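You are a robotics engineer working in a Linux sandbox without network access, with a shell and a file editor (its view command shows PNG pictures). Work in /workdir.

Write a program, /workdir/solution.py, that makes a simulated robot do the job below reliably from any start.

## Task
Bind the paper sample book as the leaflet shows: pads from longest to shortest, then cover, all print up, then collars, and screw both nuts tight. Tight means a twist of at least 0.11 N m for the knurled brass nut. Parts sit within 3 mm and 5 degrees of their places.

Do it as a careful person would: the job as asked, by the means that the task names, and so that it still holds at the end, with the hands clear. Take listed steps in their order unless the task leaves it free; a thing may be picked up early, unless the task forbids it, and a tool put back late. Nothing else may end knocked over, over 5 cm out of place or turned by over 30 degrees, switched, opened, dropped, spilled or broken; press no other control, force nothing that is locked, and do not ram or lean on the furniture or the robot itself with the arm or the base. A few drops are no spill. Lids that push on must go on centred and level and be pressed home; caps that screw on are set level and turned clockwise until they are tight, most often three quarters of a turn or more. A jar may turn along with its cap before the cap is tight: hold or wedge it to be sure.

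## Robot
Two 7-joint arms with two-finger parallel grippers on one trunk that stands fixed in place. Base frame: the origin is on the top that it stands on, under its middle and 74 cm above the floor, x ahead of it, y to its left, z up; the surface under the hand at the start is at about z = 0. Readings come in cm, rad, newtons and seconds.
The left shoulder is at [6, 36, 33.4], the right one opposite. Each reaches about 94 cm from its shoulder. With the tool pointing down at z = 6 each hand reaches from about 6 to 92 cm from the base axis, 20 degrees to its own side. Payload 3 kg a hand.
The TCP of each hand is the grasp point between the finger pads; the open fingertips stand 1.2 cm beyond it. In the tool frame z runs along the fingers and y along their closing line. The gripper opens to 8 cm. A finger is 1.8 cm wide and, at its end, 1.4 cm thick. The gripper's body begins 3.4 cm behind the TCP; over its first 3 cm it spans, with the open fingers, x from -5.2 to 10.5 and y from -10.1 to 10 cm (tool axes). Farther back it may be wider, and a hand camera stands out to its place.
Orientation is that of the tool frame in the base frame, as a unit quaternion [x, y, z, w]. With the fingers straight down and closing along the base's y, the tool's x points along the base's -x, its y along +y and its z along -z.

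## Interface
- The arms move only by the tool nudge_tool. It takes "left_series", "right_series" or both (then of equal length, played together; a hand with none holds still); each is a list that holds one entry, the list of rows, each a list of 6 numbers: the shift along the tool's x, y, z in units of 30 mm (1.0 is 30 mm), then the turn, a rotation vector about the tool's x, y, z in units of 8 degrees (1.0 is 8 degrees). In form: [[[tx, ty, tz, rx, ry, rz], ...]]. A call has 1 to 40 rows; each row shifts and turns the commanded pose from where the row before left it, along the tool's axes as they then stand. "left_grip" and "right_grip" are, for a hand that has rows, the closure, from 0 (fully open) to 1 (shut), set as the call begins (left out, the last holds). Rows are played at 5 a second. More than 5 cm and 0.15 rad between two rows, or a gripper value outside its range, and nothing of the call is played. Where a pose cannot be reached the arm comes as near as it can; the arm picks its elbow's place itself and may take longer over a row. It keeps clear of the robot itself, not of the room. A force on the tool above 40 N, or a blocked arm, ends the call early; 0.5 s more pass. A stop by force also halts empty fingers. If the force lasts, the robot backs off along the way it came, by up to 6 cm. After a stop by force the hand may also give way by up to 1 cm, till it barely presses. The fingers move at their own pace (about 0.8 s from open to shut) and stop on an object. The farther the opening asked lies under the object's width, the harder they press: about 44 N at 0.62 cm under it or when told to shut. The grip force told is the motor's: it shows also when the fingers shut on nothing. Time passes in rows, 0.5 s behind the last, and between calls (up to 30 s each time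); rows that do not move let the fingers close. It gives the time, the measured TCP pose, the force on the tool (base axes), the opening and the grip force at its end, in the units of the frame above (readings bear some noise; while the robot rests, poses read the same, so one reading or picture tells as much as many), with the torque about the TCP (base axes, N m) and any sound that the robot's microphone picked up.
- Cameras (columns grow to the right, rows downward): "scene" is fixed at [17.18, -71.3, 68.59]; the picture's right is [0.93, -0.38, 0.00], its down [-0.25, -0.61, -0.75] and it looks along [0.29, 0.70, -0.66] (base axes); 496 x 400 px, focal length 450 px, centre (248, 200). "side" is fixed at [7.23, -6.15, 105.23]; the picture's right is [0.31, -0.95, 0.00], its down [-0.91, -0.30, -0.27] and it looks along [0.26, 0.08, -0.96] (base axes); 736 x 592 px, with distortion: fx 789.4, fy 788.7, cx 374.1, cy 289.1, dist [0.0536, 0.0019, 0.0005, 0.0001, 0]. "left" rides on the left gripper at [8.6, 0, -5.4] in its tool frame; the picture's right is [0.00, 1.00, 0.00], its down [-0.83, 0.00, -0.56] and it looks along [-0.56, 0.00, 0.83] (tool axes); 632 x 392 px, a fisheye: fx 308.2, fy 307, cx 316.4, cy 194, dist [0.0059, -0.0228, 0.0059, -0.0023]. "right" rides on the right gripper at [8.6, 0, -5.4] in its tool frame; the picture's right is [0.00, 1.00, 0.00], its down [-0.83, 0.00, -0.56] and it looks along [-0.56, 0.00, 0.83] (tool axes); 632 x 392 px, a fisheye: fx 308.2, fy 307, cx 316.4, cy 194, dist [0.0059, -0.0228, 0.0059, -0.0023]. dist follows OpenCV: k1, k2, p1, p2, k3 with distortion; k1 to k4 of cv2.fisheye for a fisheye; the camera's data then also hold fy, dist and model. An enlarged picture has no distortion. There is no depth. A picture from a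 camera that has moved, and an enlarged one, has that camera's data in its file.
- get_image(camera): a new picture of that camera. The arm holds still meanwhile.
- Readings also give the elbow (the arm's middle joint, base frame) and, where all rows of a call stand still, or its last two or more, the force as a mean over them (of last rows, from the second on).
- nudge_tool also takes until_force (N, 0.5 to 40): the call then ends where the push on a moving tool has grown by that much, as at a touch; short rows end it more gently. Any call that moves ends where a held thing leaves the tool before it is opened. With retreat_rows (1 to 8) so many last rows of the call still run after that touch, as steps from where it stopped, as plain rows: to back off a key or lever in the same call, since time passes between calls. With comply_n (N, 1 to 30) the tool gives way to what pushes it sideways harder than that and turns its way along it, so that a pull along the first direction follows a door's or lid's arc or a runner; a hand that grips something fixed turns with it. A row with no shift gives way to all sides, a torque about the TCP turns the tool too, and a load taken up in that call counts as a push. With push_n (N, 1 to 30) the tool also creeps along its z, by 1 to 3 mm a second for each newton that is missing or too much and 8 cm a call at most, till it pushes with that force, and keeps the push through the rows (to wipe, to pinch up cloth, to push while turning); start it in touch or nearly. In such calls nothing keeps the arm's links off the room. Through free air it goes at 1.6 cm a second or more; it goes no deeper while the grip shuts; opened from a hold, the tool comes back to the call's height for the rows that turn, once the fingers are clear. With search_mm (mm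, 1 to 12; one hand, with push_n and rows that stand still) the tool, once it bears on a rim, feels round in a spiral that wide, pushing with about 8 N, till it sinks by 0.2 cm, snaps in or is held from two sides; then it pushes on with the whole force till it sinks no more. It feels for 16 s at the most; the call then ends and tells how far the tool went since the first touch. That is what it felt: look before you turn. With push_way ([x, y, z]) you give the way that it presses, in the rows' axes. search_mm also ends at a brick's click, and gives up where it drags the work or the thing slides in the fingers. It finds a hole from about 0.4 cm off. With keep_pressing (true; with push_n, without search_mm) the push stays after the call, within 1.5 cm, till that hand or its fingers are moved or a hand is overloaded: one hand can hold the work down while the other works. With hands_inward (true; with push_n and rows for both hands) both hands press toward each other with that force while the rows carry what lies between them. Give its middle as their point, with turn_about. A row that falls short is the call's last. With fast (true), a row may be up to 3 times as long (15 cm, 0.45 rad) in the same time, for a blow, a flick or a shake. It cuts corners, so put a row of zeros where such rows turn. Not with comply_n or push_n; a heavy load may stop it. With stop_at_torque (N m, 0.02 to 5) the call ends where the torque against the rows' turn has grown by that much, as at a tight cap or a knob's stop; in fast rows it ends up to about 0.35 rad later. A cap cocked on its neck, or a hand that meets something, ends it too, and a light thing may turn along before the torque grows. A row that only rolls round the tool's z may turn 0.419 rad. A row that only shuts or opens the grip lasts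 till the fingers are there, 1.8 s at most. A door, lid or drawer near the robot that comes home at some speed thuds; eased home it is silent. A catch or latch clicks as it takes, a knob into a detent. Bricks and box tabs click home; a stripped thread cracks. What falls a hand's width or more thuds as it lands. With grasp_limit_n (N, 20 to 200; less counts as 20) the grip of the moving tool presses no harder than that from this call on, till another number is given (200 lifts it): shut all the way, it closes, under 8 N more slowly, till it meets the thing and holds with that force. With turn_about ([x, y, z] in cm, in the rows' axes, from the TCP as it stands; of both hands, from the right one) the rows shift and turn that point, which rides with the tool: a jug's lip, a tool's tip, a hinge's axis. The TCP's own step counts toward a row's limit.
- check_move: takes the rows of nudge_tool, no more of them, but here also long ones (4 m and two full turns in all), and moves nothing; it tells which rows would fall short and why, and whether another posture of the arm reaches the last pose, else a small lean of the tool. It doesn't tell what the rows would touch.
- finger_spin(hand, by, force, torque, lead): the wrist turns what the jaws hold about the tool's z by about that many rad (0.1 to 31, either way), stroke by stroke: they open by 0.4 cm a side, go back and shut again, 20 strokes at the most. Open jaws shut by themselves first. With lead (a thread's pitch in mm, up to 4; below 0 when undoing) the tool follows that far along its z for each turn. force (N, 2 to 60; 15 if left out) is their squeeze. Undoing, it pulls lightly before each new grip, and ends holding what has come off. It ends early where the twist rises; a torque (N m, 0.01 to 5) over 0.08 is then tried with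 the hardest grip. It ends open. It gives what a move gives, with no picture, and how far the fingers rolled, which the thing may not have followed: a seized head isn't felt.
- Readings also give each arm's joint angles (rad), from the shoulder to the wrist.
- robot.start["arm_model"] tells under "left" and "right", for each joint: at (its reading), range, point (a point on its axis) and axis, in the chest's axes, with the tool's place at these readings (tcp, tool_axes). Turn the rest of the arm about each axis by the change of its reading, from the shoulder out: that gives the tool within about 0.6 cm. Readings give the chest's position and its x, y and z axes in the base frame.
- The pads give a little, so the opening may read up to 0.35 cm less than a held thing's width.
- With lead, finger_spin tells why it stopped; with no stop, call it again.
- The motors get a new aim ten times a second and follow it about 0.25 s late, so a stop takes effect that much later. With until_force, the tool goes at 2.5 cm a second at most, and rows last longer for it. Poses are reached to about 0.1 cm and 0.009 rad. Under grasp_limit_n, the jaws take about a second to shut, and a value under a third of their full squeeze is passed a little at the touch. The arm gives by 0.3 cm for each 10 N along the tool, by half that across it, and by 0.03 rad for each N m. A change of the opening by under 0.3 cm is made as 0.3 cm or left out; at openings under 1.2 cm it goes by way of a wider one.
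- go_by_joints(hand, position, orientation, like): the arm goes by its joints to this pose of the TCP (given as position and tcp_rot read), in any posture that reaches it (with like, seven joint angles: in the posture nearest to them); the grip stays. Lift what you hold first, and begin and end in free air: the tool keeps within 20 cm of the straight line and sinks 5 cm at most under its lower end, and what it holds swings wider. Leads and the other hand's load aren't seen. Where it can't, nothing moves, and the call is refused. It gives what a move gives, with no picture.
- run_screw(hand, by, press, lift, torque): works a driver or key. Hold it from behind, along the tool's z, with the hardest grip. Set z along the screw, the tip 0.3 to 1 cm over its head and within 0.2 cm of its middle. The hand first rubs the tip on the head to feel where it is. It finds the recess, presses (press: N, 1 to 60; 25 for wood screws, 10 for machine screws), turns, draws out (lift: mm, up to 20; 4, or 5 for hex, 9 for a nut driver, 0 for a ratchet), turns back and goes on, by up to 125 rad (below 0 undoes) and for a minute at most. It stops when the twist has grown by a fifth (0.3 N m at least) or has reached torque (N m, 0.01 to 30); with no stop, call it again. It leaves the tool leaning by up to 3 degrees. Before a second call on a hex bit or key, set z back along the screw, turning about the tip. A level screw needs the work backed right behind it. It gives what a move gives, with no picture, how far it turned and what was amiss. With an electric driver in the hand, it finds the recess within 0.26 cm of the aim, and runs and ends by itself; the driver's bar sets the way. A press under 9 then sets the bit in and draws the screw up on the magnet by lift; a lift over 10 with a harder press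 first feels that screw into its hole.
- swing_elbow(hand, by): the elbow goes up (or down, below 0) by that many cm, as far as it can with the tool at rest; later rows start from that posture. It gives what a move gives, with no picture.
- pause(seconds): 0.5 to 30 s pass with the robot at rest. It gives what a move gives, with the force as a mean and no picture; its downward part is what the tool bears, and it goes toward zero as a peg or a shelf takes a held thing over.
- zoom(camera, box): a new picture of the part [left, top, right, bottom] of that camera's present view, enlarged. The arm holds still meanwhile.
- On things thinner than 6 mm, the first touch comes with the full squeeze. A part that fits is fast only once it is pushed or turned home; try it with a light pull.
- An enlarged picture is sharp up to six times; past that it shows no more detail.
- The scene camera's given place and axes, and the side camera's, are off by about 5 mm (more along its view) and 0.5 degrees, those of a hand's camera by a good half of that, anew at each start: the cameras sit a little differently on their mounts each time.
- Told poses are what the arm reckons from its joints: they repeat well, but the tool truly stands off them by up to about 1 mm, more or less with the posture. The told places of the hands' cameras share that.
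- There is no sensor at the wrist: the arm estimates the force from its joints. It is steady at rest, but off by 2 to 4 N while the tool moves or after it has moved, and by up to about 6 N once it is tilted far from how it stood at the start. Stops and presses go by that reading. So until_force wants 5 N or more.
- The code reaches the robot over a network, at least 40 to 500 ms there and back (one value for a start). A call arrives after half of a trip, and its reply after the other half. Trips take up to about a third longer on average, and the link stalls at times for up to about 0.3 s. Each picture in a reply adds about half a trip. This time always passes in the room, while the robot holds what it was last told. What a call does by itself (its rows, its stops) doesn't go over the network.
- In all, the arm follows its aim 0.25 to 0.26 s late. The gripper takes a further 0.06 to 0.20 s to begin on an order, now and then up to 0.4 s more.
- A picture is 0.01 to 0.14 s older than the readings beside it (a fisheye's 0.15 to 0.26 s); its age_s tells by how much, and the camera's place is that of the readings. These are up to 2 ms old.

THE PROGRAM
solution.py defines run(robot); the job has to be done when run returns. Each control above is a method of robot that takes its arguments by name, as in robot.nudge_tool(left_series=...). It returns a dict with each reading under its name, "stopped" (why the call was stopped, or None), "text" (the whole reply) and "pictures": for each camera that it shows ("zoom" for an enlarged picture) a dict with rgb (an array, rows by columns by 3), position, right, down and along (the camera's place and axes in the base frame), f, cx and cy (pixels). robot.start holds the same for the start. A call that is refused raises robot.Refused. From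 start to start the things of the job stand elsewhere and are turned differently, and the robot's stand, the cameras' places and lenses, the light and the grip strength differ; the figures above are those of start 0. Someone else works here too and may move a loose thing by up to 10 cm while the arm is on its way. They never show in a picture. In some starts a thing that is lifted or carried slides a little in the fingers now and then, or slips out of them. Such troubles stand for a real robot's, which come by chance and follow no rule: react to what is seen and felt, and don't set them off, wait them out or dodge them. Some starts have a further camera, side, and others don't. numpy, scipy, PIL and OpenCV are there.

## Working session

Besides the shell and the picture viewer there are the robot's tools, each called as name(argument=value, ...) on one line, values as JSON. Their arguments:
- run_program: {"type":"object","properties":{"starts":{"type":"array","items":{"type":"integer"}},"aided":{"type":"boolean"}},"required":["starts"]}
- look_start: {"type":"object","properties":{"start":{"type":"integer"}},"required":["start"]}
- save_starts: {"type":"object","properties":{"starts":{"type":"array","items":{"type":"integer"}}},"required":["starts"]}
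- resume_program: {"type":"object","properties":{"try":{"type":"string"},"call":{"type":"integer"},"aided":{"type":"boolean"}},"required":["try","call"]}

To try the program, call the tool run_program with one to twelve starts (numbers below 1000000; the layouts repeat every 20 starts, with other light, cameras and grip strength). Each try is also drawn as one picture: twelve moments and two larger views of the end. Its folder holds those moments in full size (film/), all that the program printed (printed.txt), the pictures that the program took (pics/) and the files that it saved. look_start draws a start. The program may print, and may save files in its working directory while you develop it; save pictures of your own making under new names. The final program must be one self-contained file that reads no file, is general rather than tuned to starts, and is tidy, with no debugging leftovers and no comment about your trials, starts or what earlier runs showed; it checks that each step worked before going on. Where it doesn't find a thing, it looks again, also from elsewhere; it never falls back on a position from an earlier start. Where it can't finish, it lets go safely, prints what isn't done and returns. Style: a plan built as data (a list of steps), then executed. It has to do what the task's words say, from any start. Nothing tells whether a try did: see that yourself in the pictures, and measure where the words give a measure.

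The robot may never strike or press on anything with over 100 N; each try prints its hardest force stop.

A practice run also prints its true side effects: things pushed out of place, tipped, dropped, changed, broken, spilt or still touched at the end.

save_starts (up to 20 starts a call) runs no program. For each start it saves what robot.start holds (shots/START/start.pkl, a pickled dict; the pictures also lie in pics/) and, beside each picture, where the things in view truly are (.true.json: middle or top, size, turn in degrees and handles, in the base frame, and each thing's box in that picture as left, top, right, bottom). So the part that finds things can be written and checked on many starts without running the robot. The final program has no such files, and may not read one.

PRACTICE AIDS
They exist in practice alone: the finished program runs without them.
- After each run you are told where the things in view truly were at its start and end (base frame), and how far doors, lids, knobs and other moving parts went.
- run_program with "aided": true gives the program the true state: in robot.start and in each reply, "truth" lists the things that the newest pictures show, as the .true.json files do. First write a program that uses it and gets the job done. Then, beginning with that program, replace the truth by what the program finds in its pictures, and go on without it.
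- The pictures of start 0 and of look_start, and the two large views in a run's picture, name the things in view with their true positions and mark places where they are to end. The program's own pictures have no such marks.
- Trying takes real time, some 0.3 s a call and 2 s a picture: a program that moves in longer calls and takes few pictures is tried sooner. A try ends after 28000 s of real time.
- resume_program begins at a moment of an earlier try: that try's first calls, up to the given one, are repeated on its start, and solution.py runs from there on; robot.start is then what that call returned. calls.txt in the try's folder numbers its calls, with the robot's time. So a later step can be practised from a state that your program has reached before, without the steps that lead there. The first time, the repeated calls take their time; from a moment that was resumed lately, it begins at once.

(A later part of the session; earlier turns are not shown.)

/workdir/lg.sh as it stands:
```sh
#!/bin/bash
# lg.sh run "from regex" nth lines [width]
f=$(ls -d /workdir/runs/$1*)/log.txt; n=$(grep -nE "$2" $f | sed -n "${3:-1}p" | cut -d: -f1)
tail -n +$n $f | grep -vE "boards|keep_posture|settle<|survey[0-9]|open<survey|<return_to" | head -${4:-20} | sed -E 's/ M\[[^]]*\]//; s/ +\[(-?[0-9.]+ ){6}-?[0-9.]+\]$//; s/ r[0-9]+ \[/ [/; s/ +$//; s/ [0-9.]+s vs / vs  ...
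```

```bash
cd /workdir; cat src/c_things.py; cat build.py; ls exp
```

```text
# ------------------------------------------------------------------------------------ things
# Sheets have x toward their holes and z out of their print; collars and nuts have z up.
# The book's frame lies midway between the tips of its posts, with x toward that end.

SHEET_WIDTH = 5.6
HOLE_RADIUS = 0.3
HOLE_INSET = 1.2
POST_OFFSETS = (1.8, -1.8)
POST_LENGTH = 6.8
THREAD_LENGTH = 1.25
THREAD_PITCH = 0.08
NUT_SLIP_ON = 0.5
BOARD_TOP = 0.8
RAIL_TOP = 1.6
MAT_TOP = 0.3
TIP_HEIGHT = 7.5
LEAFLET_SLOPE = 63
TOPPLING_LEAN = 35

PADS = [("purple pad", 19.6, (118, 64, 140)), ("blue pad", 18.2, (33, 73, 137)),
        ("green pad", 16.8, (47, 140, 52)), ("yellow pad", 15.4, (235, 205, 30)),
        ("orange pad", 14.0, (185, 88, 14)), ("red pad", 12.6, (168, 34, 23)),
        ("pink pad", 11.2, (235, 160, 162)), ("white pad", 9.8, (195, 186, 156))]
BLACK, WHITE, GREEN = (58, 53, 42), (195, 186, 160), (42, 67, 45)
WOOD, BRASS, STEEL = (165, 132, 86), (195, 142, 42), (165, 152, 122)
PALETTE = [colour for _, _, colour in PADS] + [BLACK, GREEN, WOOD]

COLLAR = Turned([(-0.4, 0.75), (0.4, 0.75)], bore=0.29, bore_top=0.4)
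NUT = Turned([(-0.72, 0.65), (-0.52, 0.65), (-0.42, 0.9), (0.62, 0.9), (0.72, 0.8)], bore=0.275, bore_top=0.3)
MIDDLE_SLOTS = (-4.3, 4.3)
COVER_SLOT = 8.5
PAD_BOARD = Slab(33, 22, BOARD_TOP, ribs=[(0, y, 16.5, 0.4, RAIL_TOP - BOARD_TOP) for y in (-3.2, 3.2)])
COVER_RAILS = [(COVER_SLOT + x, 0, 0.4, 3.5, RAIL_TOP - BOARD_TOP) for x in (-1.6, 1.6)]
COVER_BOARD = Slab(27, 7.5, BOARD_TOP, ribs=COVER_RAILS + [(x, 0, 0.2, 0.2, 0.5) for x in (-11.0, -7.2, -3.4, 0.4)])

Block = namedtuple("Block", "pose half radius")
Block.__doc__ = "An obstacle: a box with rounded corners that reaches down from its top without end."


def post_tip(length):
    return Turned([(-length, 0.245), (-0.1, 0.245), (0.0, 0.15)])


class Thing:
    """Something on the table. `seat` is its place in the book's frame, and it is `bound` once it sits there."""

    def __init__(self, name, shape, colour, height):
        self.name, self.shape, self.colour, self.height = name, shape, colour, height
        self.half = shape.half
        self.pose = self.seat = None
        self.bound = self.face_down = False
        self.tried_grasps, self.mirages = [], []

    @property
    def is_round(self):
        return isinstance(self.shape, Turned)

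    @property
    def mouth(self):
        """Where a post enters from below; for a sheet, the point midway between its holes."""
        return np.array([0 if self.is_round else self.half[0] - HOLE_INSET, 0, -self.half[2]])

    @property
    def corners(self):
        return box_corners(self.half)

    @cached_property
    def grid(self):
        """Points all over its top and its underside."""
        return np.array(list(itertools.product(*[np.linspace(-h, h, int(2.8 * h) + 2) for h in self.half])))

    def doubt(self, pose):
        """Grows with each time that it was sought at this place in vain."""
        return 0.15 * sum(np.linalg.norm(pose.p - p) < self.half[1] + 0.3 for p in self.mirages)

    def lean(self, R):
        """Degrees by which a collar or nut with these axes is off upright."""
        tilt = angle_between(R[:, 2], Z)
        return min(tilt, 180 - tilt) if self.shape is COLLAR else tilt

    def unrest(self, R):
        """Least if a collar or nut with these axes would come to stand when let go, next least if it lies flat."""
        return min(self.lean(R), TOPPLING_LEAN + abs(self.lean(R) - 90))

    def depth(self, R):
        """How far it reaches below its middle with these axes."""
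        if self.is_round:
            return self.half[2] * abs(R[2, 2]) + self.half[0] * np.hypot(*R[:2, 2])
        return self.half @ np.abs(R[2])

    def blocks(self):
        if self.is_round:
            R = self.pose.R
            along = self.half[0] * abs(R[2, 2]) + self.half[2] * np.hypot(*R[:2, 2])
            half = np.array([along, self.half[0], self.depth(R)])
            return [Block(level(self.pose.p, heading(R[:, 2])), half, half[:2].min() * abs(R[2, 2]) ** 8)]
        boxes = [((0, 0, 0), self.half), *self.shape.ribs]
        return [Block(self.pose @ Pose(middle), half, 0.0) for middle, half in boxes]


def sheet(name, length, thickness, colour):
    holes = [(length / 2 - HOLE_INSET, y) for y in POST_OFFSETS]
    return Thing(name, Slab(length, SHEET_WIDTH, thickness, holes), colour, RAIL_TOP + thickness / 2)


def distances(blocks, points, padding=0.0):
    """How far each point is from the table and the blocks, these widened by the padding; 2 cm at most."""
    nearest = np.minimum(points[..., 2], 2.0)
    flat = points.reshape(-1, 3)
    middle, spread = (flat.max(axis=0) + flat.min(axis=0)) / 2, np.ptp(flat, axis=0) / 2
    for pose, half, radius in blocks:
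        gaps = (middle - pose.p) @ pose.R
        if (np.r_[np.abs(gaps[:2]), gaps[2]] - spread @ np.abs(pose.R) - half > 2 + padding).any():
            continue
        local = (points - pose.p) @ pose.R
        beyond = np.abs(local[..., :2]) - half[:2] + radius
        beside = np.linalg.norm(np.maximum(beyond, 0), axis=-1) + np.minimum(beyond.max(axis=-1), 0) - radius - padding
        above = local[..., 2] - half[2]
        outside = np.hypot(np.maximum(beside, 0), np.maximum(above, 0))
        nearest = np.minimum(nearest, outside + np.minimum(np.maximum(beside, above), 0))
    return nearest


def surface_heights(blocks, places):
    """The height of the topmost surface at each of the places."""
    heights = np.zeros(len(places))
    for pose, half, _ in blocks:
        top, normal = pose @ (half[2] * Z), pose.R[:, 2]
        spots = places + np.outer((top - places) @ normal / normal[2], Z)
        inside = (np.abs((spots - top) @ pose.R[:, :2]) < half[:2]).all(axis=1)
        heights = np.maximum(heights, spots[:, 2] * inside)
    return heights


"""build.py [final] [key=value ...] [exp=file]"""
import glob,sys
src=''.join(open(f).read() for f in sorted(glob.glob('/workdir/src/[a-y]_*.py')))
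if 'final' not in sys.argv:
    kv=dict(a.split('=',1) for a in sys.argv[1:] if '=' in a); exp=kv.pop('exp',None)
    cfg=''.join('_CFG[%r] = %s\n'%(k,repr(v) if k=='resume' else v) for k,v in kv.items())
    src+=open('/workdir/src/z_debug.py').read().replace('#CFG#',cfg)
    if exp: src+=open(exp).read()
compile(src,'solution.py','exec'); open('/workdir/solution.py','w').write(src); print(len(src.splitlines()),'lines')
astride.py
awk.py
drop.py
e1.py
e2.py
e3.py
e4.py
e5.py
flip.py
stage.py
stuck.py
```

```bash
cd /workdir; ls -d runs/052_*; for s in 211 64 208; do echo "=== $s"; grep -E "PROBE|NUTS|STEP 1[4-8]|SETBACK|GAP" runs/052_start$s/log.txt | cut -c1-260; done
```

```text
runs/052_start205
runs/052_start206
runs/052_start208
runs/052_start211
runs/052_start64
runs/052_start66
=== 211
== STEP 14 run the first nut down calls 614 clock 809 real 1056
  GAP 0 0.45 [('[29.60 -2.70 3.90]', -90.0), ('[27.80 6.20 7.80]', -108.0), ('[31.40 6.10 7.80]', -42.0)]
  NUTS reach [('[29.6 3.9]', -90.0), ('[27.8 7.8]', -108.0), ('[31.4 7.8]', -42.0)]
  GAP 0 -0.07 [('[29.40 -2.70 3.90]', -92.0), ('[27.90 6.10 7.30]', -156.0), ('[31.50 6.00 7.80]', -44.0)]
== STEP 15 run the second nut down calls 700 clock 1016 real 1835
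  GAP 1 0.45 [('[29.40 -2.70 3.90]', -92.0), ('[27.90 6.10 7.30]', -156.0), ('[31.50 6.00 7.80]', -44.0)]
  NUTS reach [('[29.4 3.9]', -92.0), ('[27.9 7.3]', -156.0), ('[31.5 7.8]', -44.0)]
  GAP 1 -0.04 [('[29.50 -2.80 3.90]', -92.0), ('[28.00 6.10 7.30]', -155.0), ('[31.60 5.90 7.30]', -36.0)]
== STEP 16 tighten the first nut calls 771 clock 1232 real 2768
  NUTS reach [('[29.6 3.9]', -91.0), ('[28.0 7.3]', -154.0), ('[31.6 7.3]', -36.0)]
  NUTS stroke [('[29.6 3.9]', -91.0), ('[28.0 7.3]', 136.0), ('[31.6 7.3]', -36.0)]
  NUTS stroke [('[29.6 3.9]', -91.0), ('[28.0 7.3]', 123.0), ('[31.6 7.3]', -36.0)]
  NUTS stroke [('[29.6 3.9]', -91.0), ('[28.0 7.3]', 120.0), ('[31.6 7.3]', -36.0)]
  NUTS stroke [('[29.6 3.9]', -91.0), ('[28.0 7.3]', 117.0), ('[31.6 7.3]', -36.0)]
  NUTS stroke [('[29.6 3.9]', -91.0), ('[28.0 7.3]', 115.0), ('[31.6 7.3]', -36.0)]
  NUTS stroke [('[29.6 3.9]', -91.0), ('[28.0 7.3]', 114.0), ('[31.6 7.3]', -36.0)]
  NUTS stroke [('[29.6 3.9]', -91.0), ('[28.0 7.3]', 111.0), ('[31.6 7.3]', -36.0)]
  NUTS stroke [('[29.6 3.9]', -91.0), ('[28.0 7.2]', 108.0), ('[31.6 7.3]', -36.0)]
  NUTS stroke [('[29.6 3.9]', -91.0), ('[28.1 7.2]', 106.0), ('[31.7 7.3]', -36.0)]
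== STEP 17 tighten the second nut calls 946 clock 1458 real 4379
  NUTS reach [('[29.6 3.9]', -91.0), ('[28.0 7.2]', 106.0), ('[31.6 7.3]', -36.0)]
  NUTS stroke [('[29.6 3.9]', -91.0), ('[28.1 7.2]', 106.0), ('[31.7 7.3]', -125.0)]
  NUTS stroke [('[29.6 3.9]', -91.0), ('[28.0 7.2]', 106.0), ('[31.6 7.2]', 166.0)]
  NUTS stroke [('[29.6 3.9]', -91.0), ('[28.0 7.2]', 106.0), ('[31.6 7.2]', 149.0)]
  NUTS stroke [('[29.6 3.9]', -91.0), ('[28.0 7.2]', 106.0), ('[31.6 7.2]', 142.0)]
  NUTS stroke [('[29.6 3.9]', -91.0), ('[28.0 7.2]', 106.0), ('[31.6 7.2]', 139.0)]
  NUTS stroke [('[29.6 3.9]', -91.0), ('[28.0 7.2]', 106.0), ('[31.6 7.2]', 136.0)]
  NUTS stroke [('[29.6 3.9]', -91.0), ('[28.0 7.2]', 106.0), ('[31.6 7.2]', 134.0)]
  NUTS stroke [('[29.6 3.9]', -91.0), ('[28.0 7.2]', 106.0), ('[31.6 7.2]', 133.0)]
  NUTS stroke [('[29.6 3.9]', -91.0), ('[28.0 7.2]', 106.0), ('[31.6 7.2]', 131.0)]
  NUTS stroke [('[29.6 3.9]', -91.0), ('[28.0 7.2]', 106.0), ('[31.6 7.2]', 129.0)]
!! SETBACK the nut does not come tight
  NUTS reach [('[29.6 3.9]', -92.0), ('[28.1 7.2]', 106.0), ('[31.7 7.2]', 129.0)]
  NUTS stroke [('[29.6 3.9]', -92.0), ('[28.1 7.2]', 106.0), ('[31.7 7.2]', 127.0)]
  NUTS stroke [('[29.6 3.9]', -92.0), ('[28.1 7.2]', 106.0), ('[31.7 7.2]', 126.0)]
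  NUTS stroke [('[29.6 3.9]', -92.0), ('[28.1 7.2]', 106.0), ('[31.7 7.2]', 125.0)]
  NUTS stroke [('[29.6 3.9]', -92.0), ('[28.1 7.2]', 106.0), ('[31.7 7.2]', 125.0)]
  NUTS stroke [('[29.6 3.9]', -92.0), ('[28.1 7.2]', 106.0), ('[31.7 7.2]', 124.0)]
== STEP 18 take the hands away calls 1261 clock 1875 real 7464
  NUTS reach [('[29.6 3.9]', -92.0), ('[28.1 7.2]', 106.0), ('[31.7 7.2]', 124.0)]
  PROBE 0 0.01/0 0.01/0 0.00/5 0.09/6 0.14/5 0.06/6 0.11/6 0.13/5 0.14/6 0.11/6 0.14/4 0.07/0 0.07/0 0.01/0 0.04/0 0.00/0
  NUTS reach [('[29.6 3.9]', -92.0), ('[28.1 7.2]', 57.0), ('[31.7 7.2]', 124.0)]
  PROBE 1 0.08/1 0.06/0 0.07/0 -0.01/0 0.03/0 0.17/1 0.13/3 0.11/0 0.08/0 0.05/0 -0.05/0 0.08/0 0.11/1 0.13/1 0.07/0 0.00/0
=== 64
== STEP 14 run the first nut down calls 642 clock 864 real 1058
  GAP 0 0.38 [('[29.40 -3.10 3.90]', -90.0), ('[27.60 5.70 7.80]', -2.0), ('[31.20 5.70 7.80]', 39.0)]
  NUTS reach [('[29.4 3.9]', -90.0), ('[27.6 7.8]', -2.0), ('[31.2 7.8]', 39.0)]
  GAP 0 -0.06 [('[29.20 -3.10 3.90]', -91.0), ('[27.60 5.80 7.30]', 79.0), ('[31.20 5.70 7.80]', 39.0)]
== STEP 15 run the second nut down calls 728 clock 1012 real 1432
  GAP 1 0.41 [('[29.20 -3.10 3.90]', -91.0), ('[27.60 5.80 7.30]', 79.0), ('[31.20 5.70 7.80]', 39.0)]
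  NUTS reach [('[29.2 3.9]', -91.0), ('[27.6 7.3]', 79.0), ('[31.2 7.8]', 39.0)]
  GAP 1 -0.08 [('[29.30 -3.00 3.90]', -91.0), ('[27.60 5.80 7.30]', 79.0), ('[31.20 5.80 7.30]', 22.0)]
== STEP 16 tighten the first nut calls 795 clock 1139 real 1871
  NUTS reach [('[29.4 3.9]', -90.0), ('[27.5 7.3]', 80.0), ('[31.1 7.3]', 23.0)]
  NUTS stroke [('[29.4 3.9]', -90.0), ('[27.5 7.3]', -15.0), ('[31.1 7.3]', 23.0)]
  NUTS stroke [('[29.4 3.9]', -90.0), ('[27.5 7.3]', -85.0), ('[31.1 7.3]', 24.0)]
  NUTS stroke [('[29.4 3.9]', -90.0), ('[27.5 7.3]', -120.0), ('[31.1 7.3]', 24.0)]
== STEP 17 tighten the second nut calls 868 clock 1234 real 2510
  NUTS reach [('[29.4 3.9]', -90.0), ('[27.5 7.3]', -133.0), ('[31.1 7.3]', 24.0)]
  NUTS stroke [('[29.4 3.9]', -90.0), ('[27.5 7.3]', -133.0), ('[31.1 7.3]', -76.0)]
  NUTS stroke [('[29.4 3.9]', -90.0), ('[27.5 7.2]', -133.0), ('[31.1 7.2]', -141.0)]
== STEP 18 take the hands away calls 918 clock 1299 real 2944
  NUTS reach [('[29.4 3.9]', -90.0), ('[27.6 7.2]', -133.0), ('[31.2 7.2]', -155.0)]
  PROBE 0 0.06/4 0.07/6 0.01/6 0.06/5 0.12/6 0.11/6 0.12/6 0.13/5 0.15/6 0.20/2 0.10/0 0.15/0 0.07/0 0.00/0 0.09/0 0.10/0
  NUTS reach [('[29.4 3.9]', -90.0), ('[27.6 7.2]', 175.0), ('[31.2 7.2]', -154.0)]
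  PROBE 1 0.09/0 0.05/1 -0.01/-1 0.09/1 0.12/2 0.23/4 0.16/0 0.09/0 0.06/0 -0.02/0 0.05/0 0.22/0 0.16/0 -0.01/0 0.01/0 -0.03/0
=== 208
== STEP 14 run the first nut down calls 539 clock 765 real 1016
  GAP 0 0.39 [('[29.60 2.00 3.90]', -89.0), ('[27.60 10.80 7.80]', 112.0), ('[31.20 10.90 7.80]', -57.0)]
  NUTS reach [('[29.6 3.9]', -89.0), ('[27.6 7.8]', 112.0), ('[31.2 7.8]', -57.0)]
  GAP 0 -0.06 [('[29.40 2.00 3.90]', -90.0), ('[27.60 10.80 7.30]', -157.0), ('[31.20 10.80 7.80]', -58.0)]
== STEP 15 run the second nut down calls 622 clock 912 real 1390
  GAP 1 0.42 [('[29.40 2.00 3.90]', -90.0), ('[27.60 10.80 7.30]', -157.0), ('[31.20 10.80 7.80]', -58.0)]
  NUTS reach [('[29.4 3.9]', -90.0), ('[27.6 7.3]', -157.0), ('[31.2 7.8]', -58.0)]
  GAP 1 -0.06 [('[29.40 2.00 3.90]', -90.0), ('[27.60 10.80 7.30]', -157.0), ('[31.20 10.80 7.30]', -69.0)]
== STEP 16 tighten the first nut calls 691 clock 1043 real 1724
  NUTS reach [('[29.6 3.9]', -89.0), ('[27.6 7.3]', -156.0), ('[31.2 7.3]', -68.0)]
  NUTS stroke [('[29.6 3.9]', -89.0), ('[27.5 7.3]', 104.0), ('[31.1 7.3]', -68.0)]
  NUTS stroke [('[29.6 3.9]', -89.0), ('[27.5 7.3]', 25.0), ('[31.1 7.3]', -67.0)]
  NUTS stroke [('[29.6 3.9]', -89.0), ('[27.6 7.2]', -31.0), ('[31.2 7.3]', -67.0)]
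== STEP 17 tighten the second nut calls 760 clock 1134 real 2385
  NUTS reach [('[29.6 3.9]', -89.0), ('[27.6 7.2]', -53.0), ('[31.2 7.3]', -67.0)]
  NUTS stroke [('[29.6 3.9]', -89.0), ('[27.6 7.2]', -53.0), ('[31.2 7.3]', -157.0)]
  NUTS stroke [('[29.6 3.9]', -89.0), ('[27.6 7.2]', -53.0), ('[31.2 7.2]', 133.0)]
  NUTS stroke [('[29.6 3.9]', -89.0), ('[27.6 7.2]', -53.0), ('[31.2 7.2]', 109.0)]
  NUTS stroke [('[29.6 3.9]', -89.0), ('[27.6 7.2]', -53.0), ('[31.2 7.2]', 106.0)]
== STEP 18 take the hands away calls 848 clock 1251 real 3225
  NUTS reach [('[29.6 3.9]', -89.0), ('[27.6 7.2]', -53.0), ('[31.2 7.2]', 106.0)]
  PROBE 0 0.07/6 0.14/6 0.13/6 0.10/6 0.15/6 0.07/6 0.15/5 0.19/5 0.09/1 0.07/0 0.02/0 -0.03/0 0.00/0 0.12/3 0.20/4 0.11/6
  NUTS reach [('[29.6 3.9]', -89.0), ('[27.6 7.2]', -113.0), ('[31.2 7.2]', 108.0)]
  PROBE 1 0.03/0 -0.05/0 0.05/2 0.10/0 0.12/0 0.04/0 0.02/0 -0.06/-1 0.03/1 0.19/0 0.11/0 0.05/0 0.06/0 -0.05/0 0.08/0 0.16/0
```

```bash
cd /workdir; ./lg.sh 052_start211 "STEP 16" 1 90 170
```

```text
== STEP 16 tighten the first nut calls 771 clock 1232 real 2768
#773 l travel<hover_over_nut<tighten_nut t1233.8 [28.04 6.12 11.77] y48 p-0 o2.27/0 F[-1 -1 -0]
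#774 r close<tighten_nut<action t1235.6 [29.40 -11.47 2.09] y89 p-25 o5.57/20 F[-2 -1 2]
#776 l travel<hover_over_nut<reach_for_nut t1236.9 [28.08 6.12 11.77] y48 p-0 o2.27/0 F[-1 -1 -0]
fit165 match_posts<locate_posts<reach_for_nut s0.80 [29.75 6.02 7.49] y88.4 T0.0 0.1s
#779 l feel<reach_for_nut<tighten_nut t1240.8 [28.01 6.06 8.26] y48 p-0 o2.27/0 F[-1 1 0]
NUTS reach [('[29.6 3.9]', -91.0), ('[28.0 7.3]', -154.0), ('[31.6 7.3]', -36.0)]
#781 l roll<tighten_nut<action t1243.0 [28.05 6.04 8.25] y-10 p0 o1.68/20 F[-1 -1 -1]
#782 l open<tighten_nut<action t1244.6 [28.01 6.10 8.23] y-10 p-0 o2.27/0 F[-1 -0 -1]
#783 l roll<try_twist<tighten_nut t1245.9 [28.01 6.06 8.24] y-15 p-0 o1.68/20 F[-1 0 -1]
#784 l open<try_twist<tighten_nut t1247.0 [28.01 6.06 8.24] y-16 p0 o2.27/0 F[-1 0 -0]
TWIST 0.10
#785 l roll<try_twist<tighten_nut t1248.3 [28.01 6.06 8.24] y-21 p0 o1.68/20 F[-1 -0 0]
#786 l open<try_twist<tighten_nut t1249.4 [28.01 6.06 8.23] y-22 p0 o2.27/0 F[0 2 1]
TWIST 0.09
#787 l roll<try_twist<tighten_nut t1250.7 [28.00 6.05 8.23] y-27 p0 o1.68/20 F[1 -1 -1]
#788 l open<try_twist<tighten_nut t1252.2 [28.00 6.05 8.23] y-28 p0 o2.27/0 F[1 0 -1]
TWIST 0.13
#789 l roll<try_twist<tighten_nut t1253.8 [27.99 6.08 8.21] y-33 p0 o1.68/20 F[-3 -1 -0]
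#790 l open<try_twist<tighten_nut t1255.3 [27.99 6.08 8.21] y-33 p0 o2.27/0 F[-4 0 0]
TWIST 0.09
#791 l roll<try_twist<tighten_nut t1256.6 [27.99 6.08 8.21] y-39 p0 o1.68/20 F[-1 1 -1]
#792 l open<try_twist<tighten_nut t1258.2 [27.99 6.08 8.20] y-39 p0 o2.27/0 F[-1 1 -1]
TWIST 0.11
#793 l roll<try_twist<tighten_nut t1259.6 [27.99 6.08 8.20] y-45 p0 o1.68/20 F[-2 -3 -0]
#794 l open<try_twist<tighten_nut t1261.2 [27.99 6.08 8.20] y-45 p0 o2.27/0 F[-1 -2 -1]
TWIST 0.19
#795 l roll<try_twist<tighten_nut t1262.5 [27.98 6.07 8.27] y-51 p0 o1.70/20 F[-0 -1 -2]
#796 l open<try_twist<tighten_nut t1263.6 [27.98 6.07 8.27] y-52 p0 o2.30/0 F[-0 -1 -2]
TWIST 0.16
#797 l roll<tighten_nut<action t1265.5 [28.04 6.08 8.26] y49 p-0 o2.30/0 F[-1 -1 1]
NUTS stroke [('[29.6 3.9]', -91.0), ('[28.0 7.3]', 136.0), ('[31.6 7.3]', -36.0)]
#799 l roll<tighten_nut<action t1267.5 [28.01 6.08 8.23] y-10 p0 o1.73/20 F[-0 -2 2]
#800 l open<tighten_nut<action t1268.6 [28.01 6.07 8.22] y-10 p0 o2.30/0 F[-1 -1 2]
#801 l roll<try_twist<tighten_nut t1269.9 [28.00 6.07 8.22] y-16 p0 o1.68/20 F[-1 1 -1]
#802 l open<try_twist<tighten_nut t1271.0 [28.00 6.07 8.22] y-16 p0 o2.27/0 F[-1 1 -1]
TWIST -0.05
#803 l roll<try_twist<tighten_nut t1272.3 [28.02 6.06 8.22] y-21 p0 o1.68/20 F[-4 -1 1]
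#804 l open<try_twist<tighten_nut t1273.4 [28.02 6.06 8.21] y-22 p0 o2.27/0 F[-4 0 1]
TWIST 0.15
#805 l roll<try_twist<tighten_nut t1274.9 [28.02 6.06 8.21] y-27 p0 o1.70/20 F[-1 1 -0]
#806 l open<try_twist<tighten_nut t1275.9 [28.02 6.06 8.21] y-27 p0 o2.30/0 F[-1 1 -0]
TWIST 0.04
#807 l roll<try_twist<tighten_nut t1277.2 [28.02 6.05 8.21] y-33 p0 o1.73/20 F[-2 -0 0]
#808 l open<try_twist<tighten_nut t1278.3 [28.02 6.05 8.21] y-33 p0 o2.34/0 F[-2 -0 0]
TWIST 0.06
#809 l roll<try_twist<tighten_nut t1279.8 [28.05 6.02 8.20] y-39 p0 o1.74/20 F[-1 -2 -1]
#810 l open<try_twist<tighten_nut t1280.9 [27.98 6.12 8.19] y-40 p0 o2.34/0 F[-2 -1 -2]
TWIST 0.11
#811 l roll<try_twist<tighten_nut t1282.2 [27.97 6.10 8.19] y-46 p0 o1.73/20 F[-2 -1 -0]
#812 l open<try_twist<tighten_nut t1283.8 [27.97 6.10 8.19] y-46 p0 o2.34/0 F[-2 -1 -1]
TWIST 0.01
#813 l roll<try_twist<tighten_nut t1285.1 [27.97 6.10 8.19] y-52 p0 o1.70/20 F[-3 3 2]
#814 l open<try_twist<tighten_nut t1286.7 [27.97 6.10 8.19] y-51 p0 o2.29/0 F[-1 0 -2]
TWIST 0.00
#815 l roll<tighten_nut<action t1288.6 [28.03 6.11 8.30] y49 p-0 o2.29/0 F[-2 0 -0]
NUTS stroke [('[29.6 3.9]', -91.0), ('[28.0 7.3]', 123.0), ('[31.6 7.3]', -36.0)]
#817 l roll<tighten_nut<action t1290.6 [28.04 6.06 8.29] y-10 p0 o1.73/20 F[-2 -2 -0]
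#818 l open<tighten_nut<action t1291.7 [28.04 6.07 8.28] y-10 p0 o2.32/0 F[-2 -1 -0]
#819 l roll<try_twist<tighten_nut t1293.0 [28.04 6.04 8.29] y-16 p0 o1.70/20 F[-2 -1 -1]
#820 l open<try_twist<tighten_nut t1294.1 [28.04 6.04 8.29] y-16 p0 o2.30/0 F[-3 0 -1]
TWIST -0.03
#821 l roll<try_twist<tighten_nut t1295.4 [28.05 6.03 8.29] y-22 p0 o1.68/20 F[-1 -1 -2]
#822 l open<try_twist<tighten_nut t1296.5 [28.03 6.13 8.25] y-22 p-0 o2.27/0 F[-2 1 -2]
TWIST 0.02
#823 l roll<try_twist<tighten_nut t1297.8 [28.02 6.10 8.25] y-27 p-0 o1.68/20 F[-2 -2 2]
#824 l open<try_twist<tighten_nut t1298.9 [28.02 6.10 8.25] y-28 p-0 o2.27/0 F[-1 -2 2]
TWIST 0.10
#825 l roll<try_twist<tighten_nut t1300.2 [28.03 6.09 8.25] y-34 p-0 o1.71/20 F[-1 -1 1]
#826 l open<try_twist<tighten_nut t1301.3 [28.02 6.10 8.25] y-34 p-0 o2.30/0 F[-1 -1 0]
TWIST 0.08
#827 l roll<try_twist<tighten_nut t1302.6 [28.03 6.08 8.25] y-40 p-0 o1.73/20 F[-2 -3 -0]
#828 l open<try_twist<tighten_nut t1303.9 [28.03 6.09 8.24] y-40 p-0 o2.34/0 F[-1 -2 -0]
TWIST 0.09
#829 l roll<try_twist<tighten_nut t1305.5 [28.02 6.08 8.24] y-46 p-0 o1.73/20 F[-1 1 0]
#830 l open<try_twist<tighten_nut t1306.8 [28.02 6.08 8.24] y-46 p-0 o2.34/0 F[-1 1 0]
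TWIST 0.05
#831 l roll<try_twist<tighten_nut t1308.3 [28.01 6.05 8.23] y-52 p-0 o1.71/20 F[-1 -1 0]
#832 l open<try_twist<tighten_nut t1309.6 [28.01 6.06 8.23] y-52 p-0 o2.30/0 F[-1 -1 0]
TWIST -0.05
#833 l roll<tighten_nut<action t1311.5 [28.00 6.04 8.28] y48 p-0 o2.30/0 F[-0 1 -0]
NUTS stroke [('[29.6 3.9]', -91.0), ('[28.0 7.3]', 120.0), ('[31.6 7.3]', -36.0)]
#835 l roll<tighten_nut<action t1313.5 [28.01 6.07 8.25] y-10 p-0 o1.74/20 F[-2 0 0]
#836 l open<tighten_nut<action t1314.6 [28.01 6.07 8.25] y-10 p-0 o2.34/0 F[-2 -0 0]
#837 l roll<try_twist<tighten_nut t1315.9 [28.01 6.07 8.25] y-16 p-0 o1.73/20 F[1 2 1]
#838 l open<try_twist<tighten_nut t1317.0 [28.01 6.07 8.24] y-16 p-0 o2.30/0 F[1 0 0]
TWIST 0.05
#839 l roll<try_twist<tighten_nut t1318.3 [28.01 6.07 8.24] y-22 p-0 o1.68/20 F[-2 -1 1]
#840 l open<try_twist<tighten_nut t1319.3 [28.01 6.06 8.24] y-22 p-0 o2.27/0 F[-2 -1 0]
TWIST -0.03
```

```bash
cd /workdir; for d in runs/049_* runs/050_* runs/052_* runs/04[5-8]_*; do [ -f $d/log.txt ] && echo "$d close: $(grep -E 'l close<grip' $d/log.txt | grep -oE 'o[0-9.]+/[0-9]+' | cut -d/ -f2 | sort -n | uniq -c | tr -s ' \n' ' ')  hard: $(grep -E 'roll<try_twist' $d/log.txt | grep -oE 'o[0-9.]+/[0-9]+' | cut -d/ -f2 | sort -n | uniq -c | tr -s ' \n' ' ') right: $(grep -E 'r close' $d/log.txt | grep -oE 'o[0-9.]+/[0-9]+' | cut -d/ -f2 | sort -n | uniq -c | tr -s ' \n' ' ')"; done; ls runs/052_start211; head -50 runs/052_start211/calls.txt
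```

```text
runs/050_start206 close:   hard:  right: 
runs/052_start205 close:  12 31 1 32   hard:  3 30 46 31 4 32  right:  4 18 1 31 
runs/052_start206 close:  4 25 7 26 1 28 2 29   hard:  4 42 53 43 3 44  right:  1 16 2 17 1 22 
runs/052_start208 close:  2 25 10 26 1 27   hard:  4 25 76 26 1 27  right:  4 18 
runs/052_start211 close:  13 20   hard:  4 19 189 20 7 21  right:  6 20 
runs/052_start64 close:  1 22 12 23 1 24   hard:  6 22 55 23 6 24  right:  3 18 1 19 1 23 
runs/052_start66 close:  4 26 6 27   hard:  right: 
runs/045_start80 close:  21 22   hard:  right:  6 22 
runs/045_start81 close:  1 20 1 21 2 26 14 27 1 28   hard:  right:  1 27 
runs/045_start85 close:  5 28   hard:  right: 
runs/045_start87 close:  2 34 14 35 1 36   hard:  right:  1 34 3 35 
runs/045_start88 close:  1 28 7 29 8 30 1 31   hard:  right:  1 28 
runs/045_start89 close:  17 26 2 27 2 29   hard:  right:  2 26 1 27 2 29 
runs/046_start85 close:   hard:  right: 
runs/047_start104 close:  1 29 3 30 6 31 3 32 1 33   hard:  1 35 24 36 3 37  right:  1 17 1 18 1 31 
runs/047_start106 close:  2 29 12 30   hard:  1 29 13 30  right:  1 16 1 18 
runs/047_start118 close:  1 27 1 28 5 29 5 30 2 32   hard:  28 38  right:  2 19 1 30 
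runs/047_start122 close:  2 32 12 33   hard:  28 33  right:  1 18 1 19 
runs/047_start131 close:  1 27 12 28   hard:  1 27 26 28 1 29  right:  1 16 1 18 2 28 
runs/047_start85 close:  3 27 10 28   hard:  2 27 26 28  right:  1 17 1 19 1 27 
calls.txt
dbg
film
film.png
log.txt
pics
printed.txt
solution.py
state00.pkl
state01.pkl
state02.pkl
state03.pkl
state04.pkl
state05.pkl
state06.pkl
state07.pkl
state08.pkl
state09.pkl
state10.pkl
state11.pkl
state12.pkl
state13.pkl
state14.pkl
state15.pkl
state16.pkl
state17.pkl
state18.pkl
1 0.1 s check_move
2 3.0 s nudge_tool
3 3.2 s check_move
4 5.9 s nudge_tool
5 7.4 s nudge_tool
6 7.6 s get_image
7 34.5 s zoom
8 35.0 s zoom
9 35.5 s check_move
10 35.7 s check_move
11 37.8 s nudge_tool
12 38.0 s zoom
13 38.3 s check_move
14 38.5 s check_move
15 41.4 s nudge_tool
16 41.6 s zoom
17 41.9 s check_move
18 42.1 s check_move
19 45.0 s nudge_tool
20 45.2 s zoom
21 46.1 s check_move
22 46.2 s check_move
23 49.1 s nudge_tool
24 49.3 s zoom
25 50.2 s check_move
26 56.6 s nudge_tool
27 58.4 s go_by_joints
28 59.3 s nudge_tool
29 59.5 s get_image
30 61.0 s zoom
31 61.6 s check_move
32 61.8 s check_move
33 64.0 s nudge_tool
34 64.2 s zoom
35 64.5 s zoom
36 64.8 s check_move
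37 65.0 s check_move
38 66.5 s nudge_tool
39 66.7 s zoom
40 67.0 s zoom
41 79.0 s check_move
42 79.2 s check_move
43 81.3 s nudge_tool
44 81.5 s zoom
45 81.8 s zoom
46 82.1 s check_move
47 82.3 s check_move
48 83.8 s nudge_tool
49 84.0 s zoom
50 84.3 s zoom
```

```bash
cd /workdir; ls exp; for f in exp/e[2-5].py; do echo "--- $f"; cat $f; done; grep -h "finger_spin\|spin" runs/02[0-9]_*/log.txt runs/02[0-9]_*/printed.txt 2>/dev/null | head -20 | cut -c1-400
```

```text
astride.py
awk.py
drop.py
e1.py
e2.py
e3.py
e4.py
e5.py
flip.py
stage.py
stuck.py
--- exp/e2.py

def _mz(h): return h.read('moment')[2]
def _mean(h, n=3):
    v = []
    for _ in range(n):
        h.link.robot.pause(seconds=0.5); r = h.link.robot.pause(seconds=0.5); v.append(r[h.side + '_moment'][2])
    return np.mean(v), np.std(v)
def _truth(tag):
    _log('   TRUTH', tag, [(t['name'][:8], _f(t['centre']), t['yaw']) for t in _S['truth'] if 'nut' in t['name'] or 'back' in t['name']])
def _experiment(b):
    L, Rh = b.left, b.right
    L.aim, Rh.aim = L.pose, Rh.pose
    nut = b.nuts[0]; z = 7.42; nut.seat = nut.seat.at_height(z - 7.5); b.set_book(b.book)
    def at(yaw, z):
        R = pointing_down(b.book.yaw - 90 + yaw)
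        return Pose(nut.pose.at_height(z).p - R @ (0.1, 0, 0.85), R)
    L.move(at(48, z).shifted(3 * Z))
    Rh.open(8)
    for pitch, off in ((-15, -18.2), (-25, -17.2), (-25, -18.2), (-20, -18.2), (-25, -17.7)):
        tool = Pose(b.book @ (off, 0, 0), pointing_down(b.book.yaw, pitch)).at_height(MAT_TOP + 0.25 + finger_drop(pitch))
        if not Rh.reaches(tool): _log('no reach', pitch, off); continue
        Rh.move(tool.shifted(0.5 * Z), step=0.5); Rh.move(tool, step=0.2)
        _log('CLAMP', pitch, off, [(y, L.reaches(at(48, z), *[at(q, z) for q in range(40, y - 1, -10)])) for y in (20, 10, 0, -10, -20, -30, -50)])
        _log('CLAMP2', pitch, off, [(y, L.reaches(at(48, z).shifted(3.6 * X), *[at(q, z).shifted(3.6 * X) for q in range(40, y - 1, -10)])) for y in (20, 10, 0, -10, -20, -30, -50)])
    Rh.close(20)
    L.link.call('get_image', camera='scene')
    b.locate_posts(L); _truth('clamped')
    total = 0; tight = False
    for k in range(30):
        L.settle(at(48, z)); L.close(20)
        off = L.aim.p - at(48, z).p
        L.play([at(y, z).shifted(off) for y in np.linspace(48, 18, 7)[1:]])
        m2, s2 = _mean(L); L.open(2.5); m3, s3 = _mean(L)
        z -= 0.08 * 30 / 360
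        L.look(nut.pose.p + box_corners((1.5, 1.5, 1)))
        _log('STROKE', k, 'twist %.3f sd %.3f %.3f' % (m2 - m3, s2, s3), 'z %.2f' % z, 'calls', len(open('log.txt').readlines())); _truth('')
        L.move(at(48, z).shifted(off))
        if m2 - m3 > 0.1:
            if tight: break
            tight = True
--- exp/e3.py

def _mz(h): return h.read('moment')[2]
def _truth(tag):
    _log('   TRUTH', tag, [(t['name'][:8], _f(t['centre']), t['yaw']) for t in _S['truth'] if 'nut' in t['name'] or 'back' in t['name']])
def _experiment(b):
    L, Rh = b.left, b.right
    b.stand_over(L, b.book.p, (2, 0, 4), 0)
    b.locate_posts(L)
    nut = b.nuts[0]
    z = 7.8
    def at(yaw, z):
        R = pointing_down(b.book.yaw - 90 + yaw)
        return Pose(nut.pose.at_height(z).p - R @ (0.1, 0, 0.85), R)
    L.move(at(50, z).shifted(2.5 * Z), opening=2.3)
    L.settle(at(50, z))
    off = L.aim.p - at(50, z).p
    def stroke(k, z):
        L.play([at(y, z - 0.08 * (50 - y) / 360).shifted(off) for y in np.linspace(50, -50, 13)], opening=1.5, grasp_limit_n=200)
        m2 = _mz(L); z -= 0.08 * 100 / 360
        L.play([at(y, z).shifted(off) for y in np.linspace(-50, 50, 13)], opening=2.3)
        if k % 3 == 2:
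            L.look(nut.pose.p + box_corners((1.5, 1.5, 1)))
            _log('STROKE', k, 'Mz %.2f z %.2f' % (m2, z)); _truth('')
        return z
    def quick(k, z):
        p = at(0, z).p + off
        L.play([Pose(p, at(y, z).R) for y in np.linspace(50, -50, 6)], opening=1.5)
        m2 = _mz(L); z -= 0.08 * 100 / 360
        L.play([Pose(p, at(-50, z).R)] + [Pose(p, at(y, z).R) for y in np.linspace(-50, 50, 6)[1:]], opening=2.3)
        L.play([Pose(at(0, z).p + off, at(50, z).R)])
        if k % 3 == 2:
            L.look(nut.pose.p + box_corners((1.5, 1.5, 1)))
            _log('STROKE', k, 'Mz %.2f z %.2f' % (m2, z)); _truth('')
        return z
    for k in range(3): z = stroke(k, z)
    for k in range(3, 6): z = quick(k, z)
    tool = Pose(b.book @ (-17.6, 0, 0), pointing_down(b.book.yaw, -25)).at_height(MAT_TOP + 0.25 + finger_drop(-25))
    b.travel(Rh, tool.shifted(5 * Z), opening=8)
    Rh.settle(tool.shifted(1.6 * Z), tolerance=0.1)
    _log('short', Rh.feel(Rh.aim.shifted(-1.6 * Z)))
    Rh.open(6.4)
    for k in range(6, 9): z = quick(k, z)
--- exp/e4.py

def _mz(h): return h.read('moment')[2]
def _truth(tag):
    _log('   TRUTH', tag, [(t['name'][:8], _f(t['centre']), t['yaw']) for t in _S['truth'] if 'nut' in t['name'] or 'back' in t['name']])
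def _experiment(b):
    L, Rh = b.left, b.right
    b.stand_over(L, b.book.p, (2, 0, 4), 0)
    b.locate_posts(L)
    tool = Pose(b.book @ (-17.6, 0, 0), pointing_down(b.book.yaw, -25)).at_height(MAT_TOP + 0.25 + finger_drop(-25))
    b.travel(Rh, tool.shifted(5 * Z), opening=8)
    Rh.settle(tool.shifted(1.6 * Z), tolerance=0.1)
    _log('short', Rh.feel(Rh.aim.shifted(-1.6 * Z)))
    Rh.close(20); Rh.open(6.0)
    for n in (0, 1):
        nut = b.nuts[n]; z = 7.8
        b.locate_posts(L)
        def at(yaw, z):
            R = pointing_down(b.book.yaw - 90 + yaw)
            return Pose(nut.pose.at_height(z).p - pointing_down(b.book.yaw - 90) @ (0.07, 0, 0.85), R)
        def see(*a):
            L.look(nut.pose.p + box_corners((1.5, 1.5, 1))); _log('STROKE', *a); _truth('')
        L.move(at(50, z).shifted(2.5 * Z), opening=2.3)
        L.settle(at(50, z))
        off = L.aim.p - at(50, z).p
        for k in range(23 if n == 0 else 27):
            p = at(0, z).p + off
            L.play([Pose(p, at(y, z).R) for y in np.linspace(50, -50, 6)], opening=1.5, grasp_limit_n=200)
            m2 = _mz(L); z -= 0.08 * 100 / 360
            if k >= 20:
                L.open(2.3); m3 = _mz(L); see(k, 'Mz %.2f %.2f z %.2f' % (m2, m3, z))
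            L.play([Pose(p, at(y, z).R) for y in np.linspace(-50, 50, 6)] + [at(50, z).shifted(off)], opening=2.3)
        if n == 0:
            for j in range(3):
                L.link.call('finger_spin', hand='left', by=1.5, force=15, torque=0.14, lead=0.8)
                L.aim = L.pose; see('spin', j)
                L.move(at(50, z).shifted(off), opening=2.3)
        for j in range(2 if n == 0 else 4):
            L.move(L.aim, opening=0.0, grasp_limit_n=200 if n == 0 else (28, 35, 44, 200)[j]); m0 = _mz(L); p = L.aim.p; ms = []
            for y in range(44, 13, -6) if n == 0 else (35, 20):
                L.play([Pose(p, at(y + 3, z).R), Pose(p, at(y, z).R)]); ms.append(_mz(L))
            L.open(2.3); m3 = _mz(L)
            see('hard', j, 'm0 %.2f' % m0, _f(ms), 'opened %.2f' % m3)
            L.move(at(50, z).shifted(off))
        L.move(L.aim.shifted(2.5 * Z)); nut.seat = nut.seat.at_height(7.28 - 7.5); b.set_book(b.book)
        b.stand_over(L, b.book.p, (2, 0, 4), 0)
--- exp/e5.py

def _pack(v): return dict(rgb=cv2.imencode('.jpg', v.rgb, [1, 97])[1], free=cv2.imencode('.png', v.free)[1], p=v.camera.p, R=v.camera.R, focal=v.focal, centre=v.centre, dist=v.dist)
def _collect(self, parts, near, stretches):
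    D = dict(overview=_pack(self.overview), things=[(t.name, _plain(t.pose)) for t in self.things], book=_plain(self.book), tiles=[], close=[], truth=self.left.link.robot.start['truth'])
    mid = self.cover_board.pose.p * (1, 1, 0) + 0.7 * Z
    for y, spots in ((-9, ((1, 0, 16), (-5, 0, 9))), (9, ((-5, 0, 9), (1, 0, 16)))):
        for spot in spots:
            middle = mid + y * Y
            self.stand_over(self.left, middle, spot, 0)
            for tile in (middle - 4.5 * Y, middle + 4.5 * Y):
                D['tiles'].append((tile, spot, _pack(self.left.look(tile + box_corners((8.5, 5.5, 0))))))
    for t in D['truth']:
        if 'nut' in t['name'] or 'collar' in t['name']:
            near = np.array(t['centre']); vs = []
            try:
                for spot in ((-2, -2, 7), (1, 4, 6)):
                    self.stand_over(self.left, near, spot, 0)
                    vs.append(_pack(self.left.look(near + box_corners((1.5, 1.5, 1)))))
            except Setback: pass
            D['close'].append((t, vs))
    D['truth_end'] = _S['truth']
    pickle.dump(D, open('small.pkl', 'wb'))
Bench.sweep_for = _collect
```

```bash
cd /workdir; ls -d runs/030_* runs/02[01]_*; grep -n -A3 "spin" runs/030_*/log.txt | cut -c1-520 | head -60; grep -h -i "twist\|spin" runs/02[01]_*/printed.txt | cut -c1-500 | head -20
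```

```text
runs/020_start0
runs/021_start0
runs/030_start0
75:STROKE spin 0
76-   TRUTH  [('back boa', '[29.50 2.60 3.90]', -93.0), ('knurled ', '[28.10 11.40 7.30]', -123.0), ('knurled ', '[31.70 11.30 7.80]', 60.0)]
77-  #741 l  t920.0 r596 [28.08 11.37 8.12] y48 p-0 o2.26/0 F[1 2 -0] M[-0.11 0.02 -0.02]    
78-  #742 l  t934.2 r660 [28.15 11.39 8.09] y-19 p-0 o2.77/0 F[1 1 -1] M[-0.19 0.02 -0.05] STOP the twist at the wrist rose to the torque asked for  fingers rolled: 1.065 | strokes: 3 | stopped: the twist at the wrist rose to the torque asked for 
79:STROKE spin 1
80-   TRUTH  [('back boa', '[29.50 2.60 3.90]', -92.0), ('knurled ', '[28.00 11.50 7.30]', -125.0), ('knurled ', '[31.60 11.30 7.80]', 60.0)]
81-  #744 l  t936.9 r669 [28.10 11.42 8.17] y48 p-0 o2.26/0 F[-0 1 -1] M[-0.03 -0.11 -0.08]    
82-  #745 l  t953.4 r754 [28.06 11.41 8.12] y-47 p0 o2.81/0 F[-1 2 -1] M[-0.09 -0.14 0.02]   fingers rolled: 1.501 | strokes: 3 
83:STROKE spin 2
84-   TRUTH  [('back boa', '[29.50 2.60 3.90]', -92.0), ('knurled ', '[28.10 11.50 7.30]', -127.0), ('knurled ', '[31.60 11.30 7.80]', 60.0)]
85-  #747 l  t956.9 r771 [28.02 11.39 8.10] y48 p0 o2.30/0 F[-0 3 0] M[-0.29 0.00 0.01]    
86-  #748 l  t957.9 r776 [28.02 11.39 8.10] y48 p0 o1.64/44 F[0 3 0] M[-0.39 0.02 0.14]    
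```

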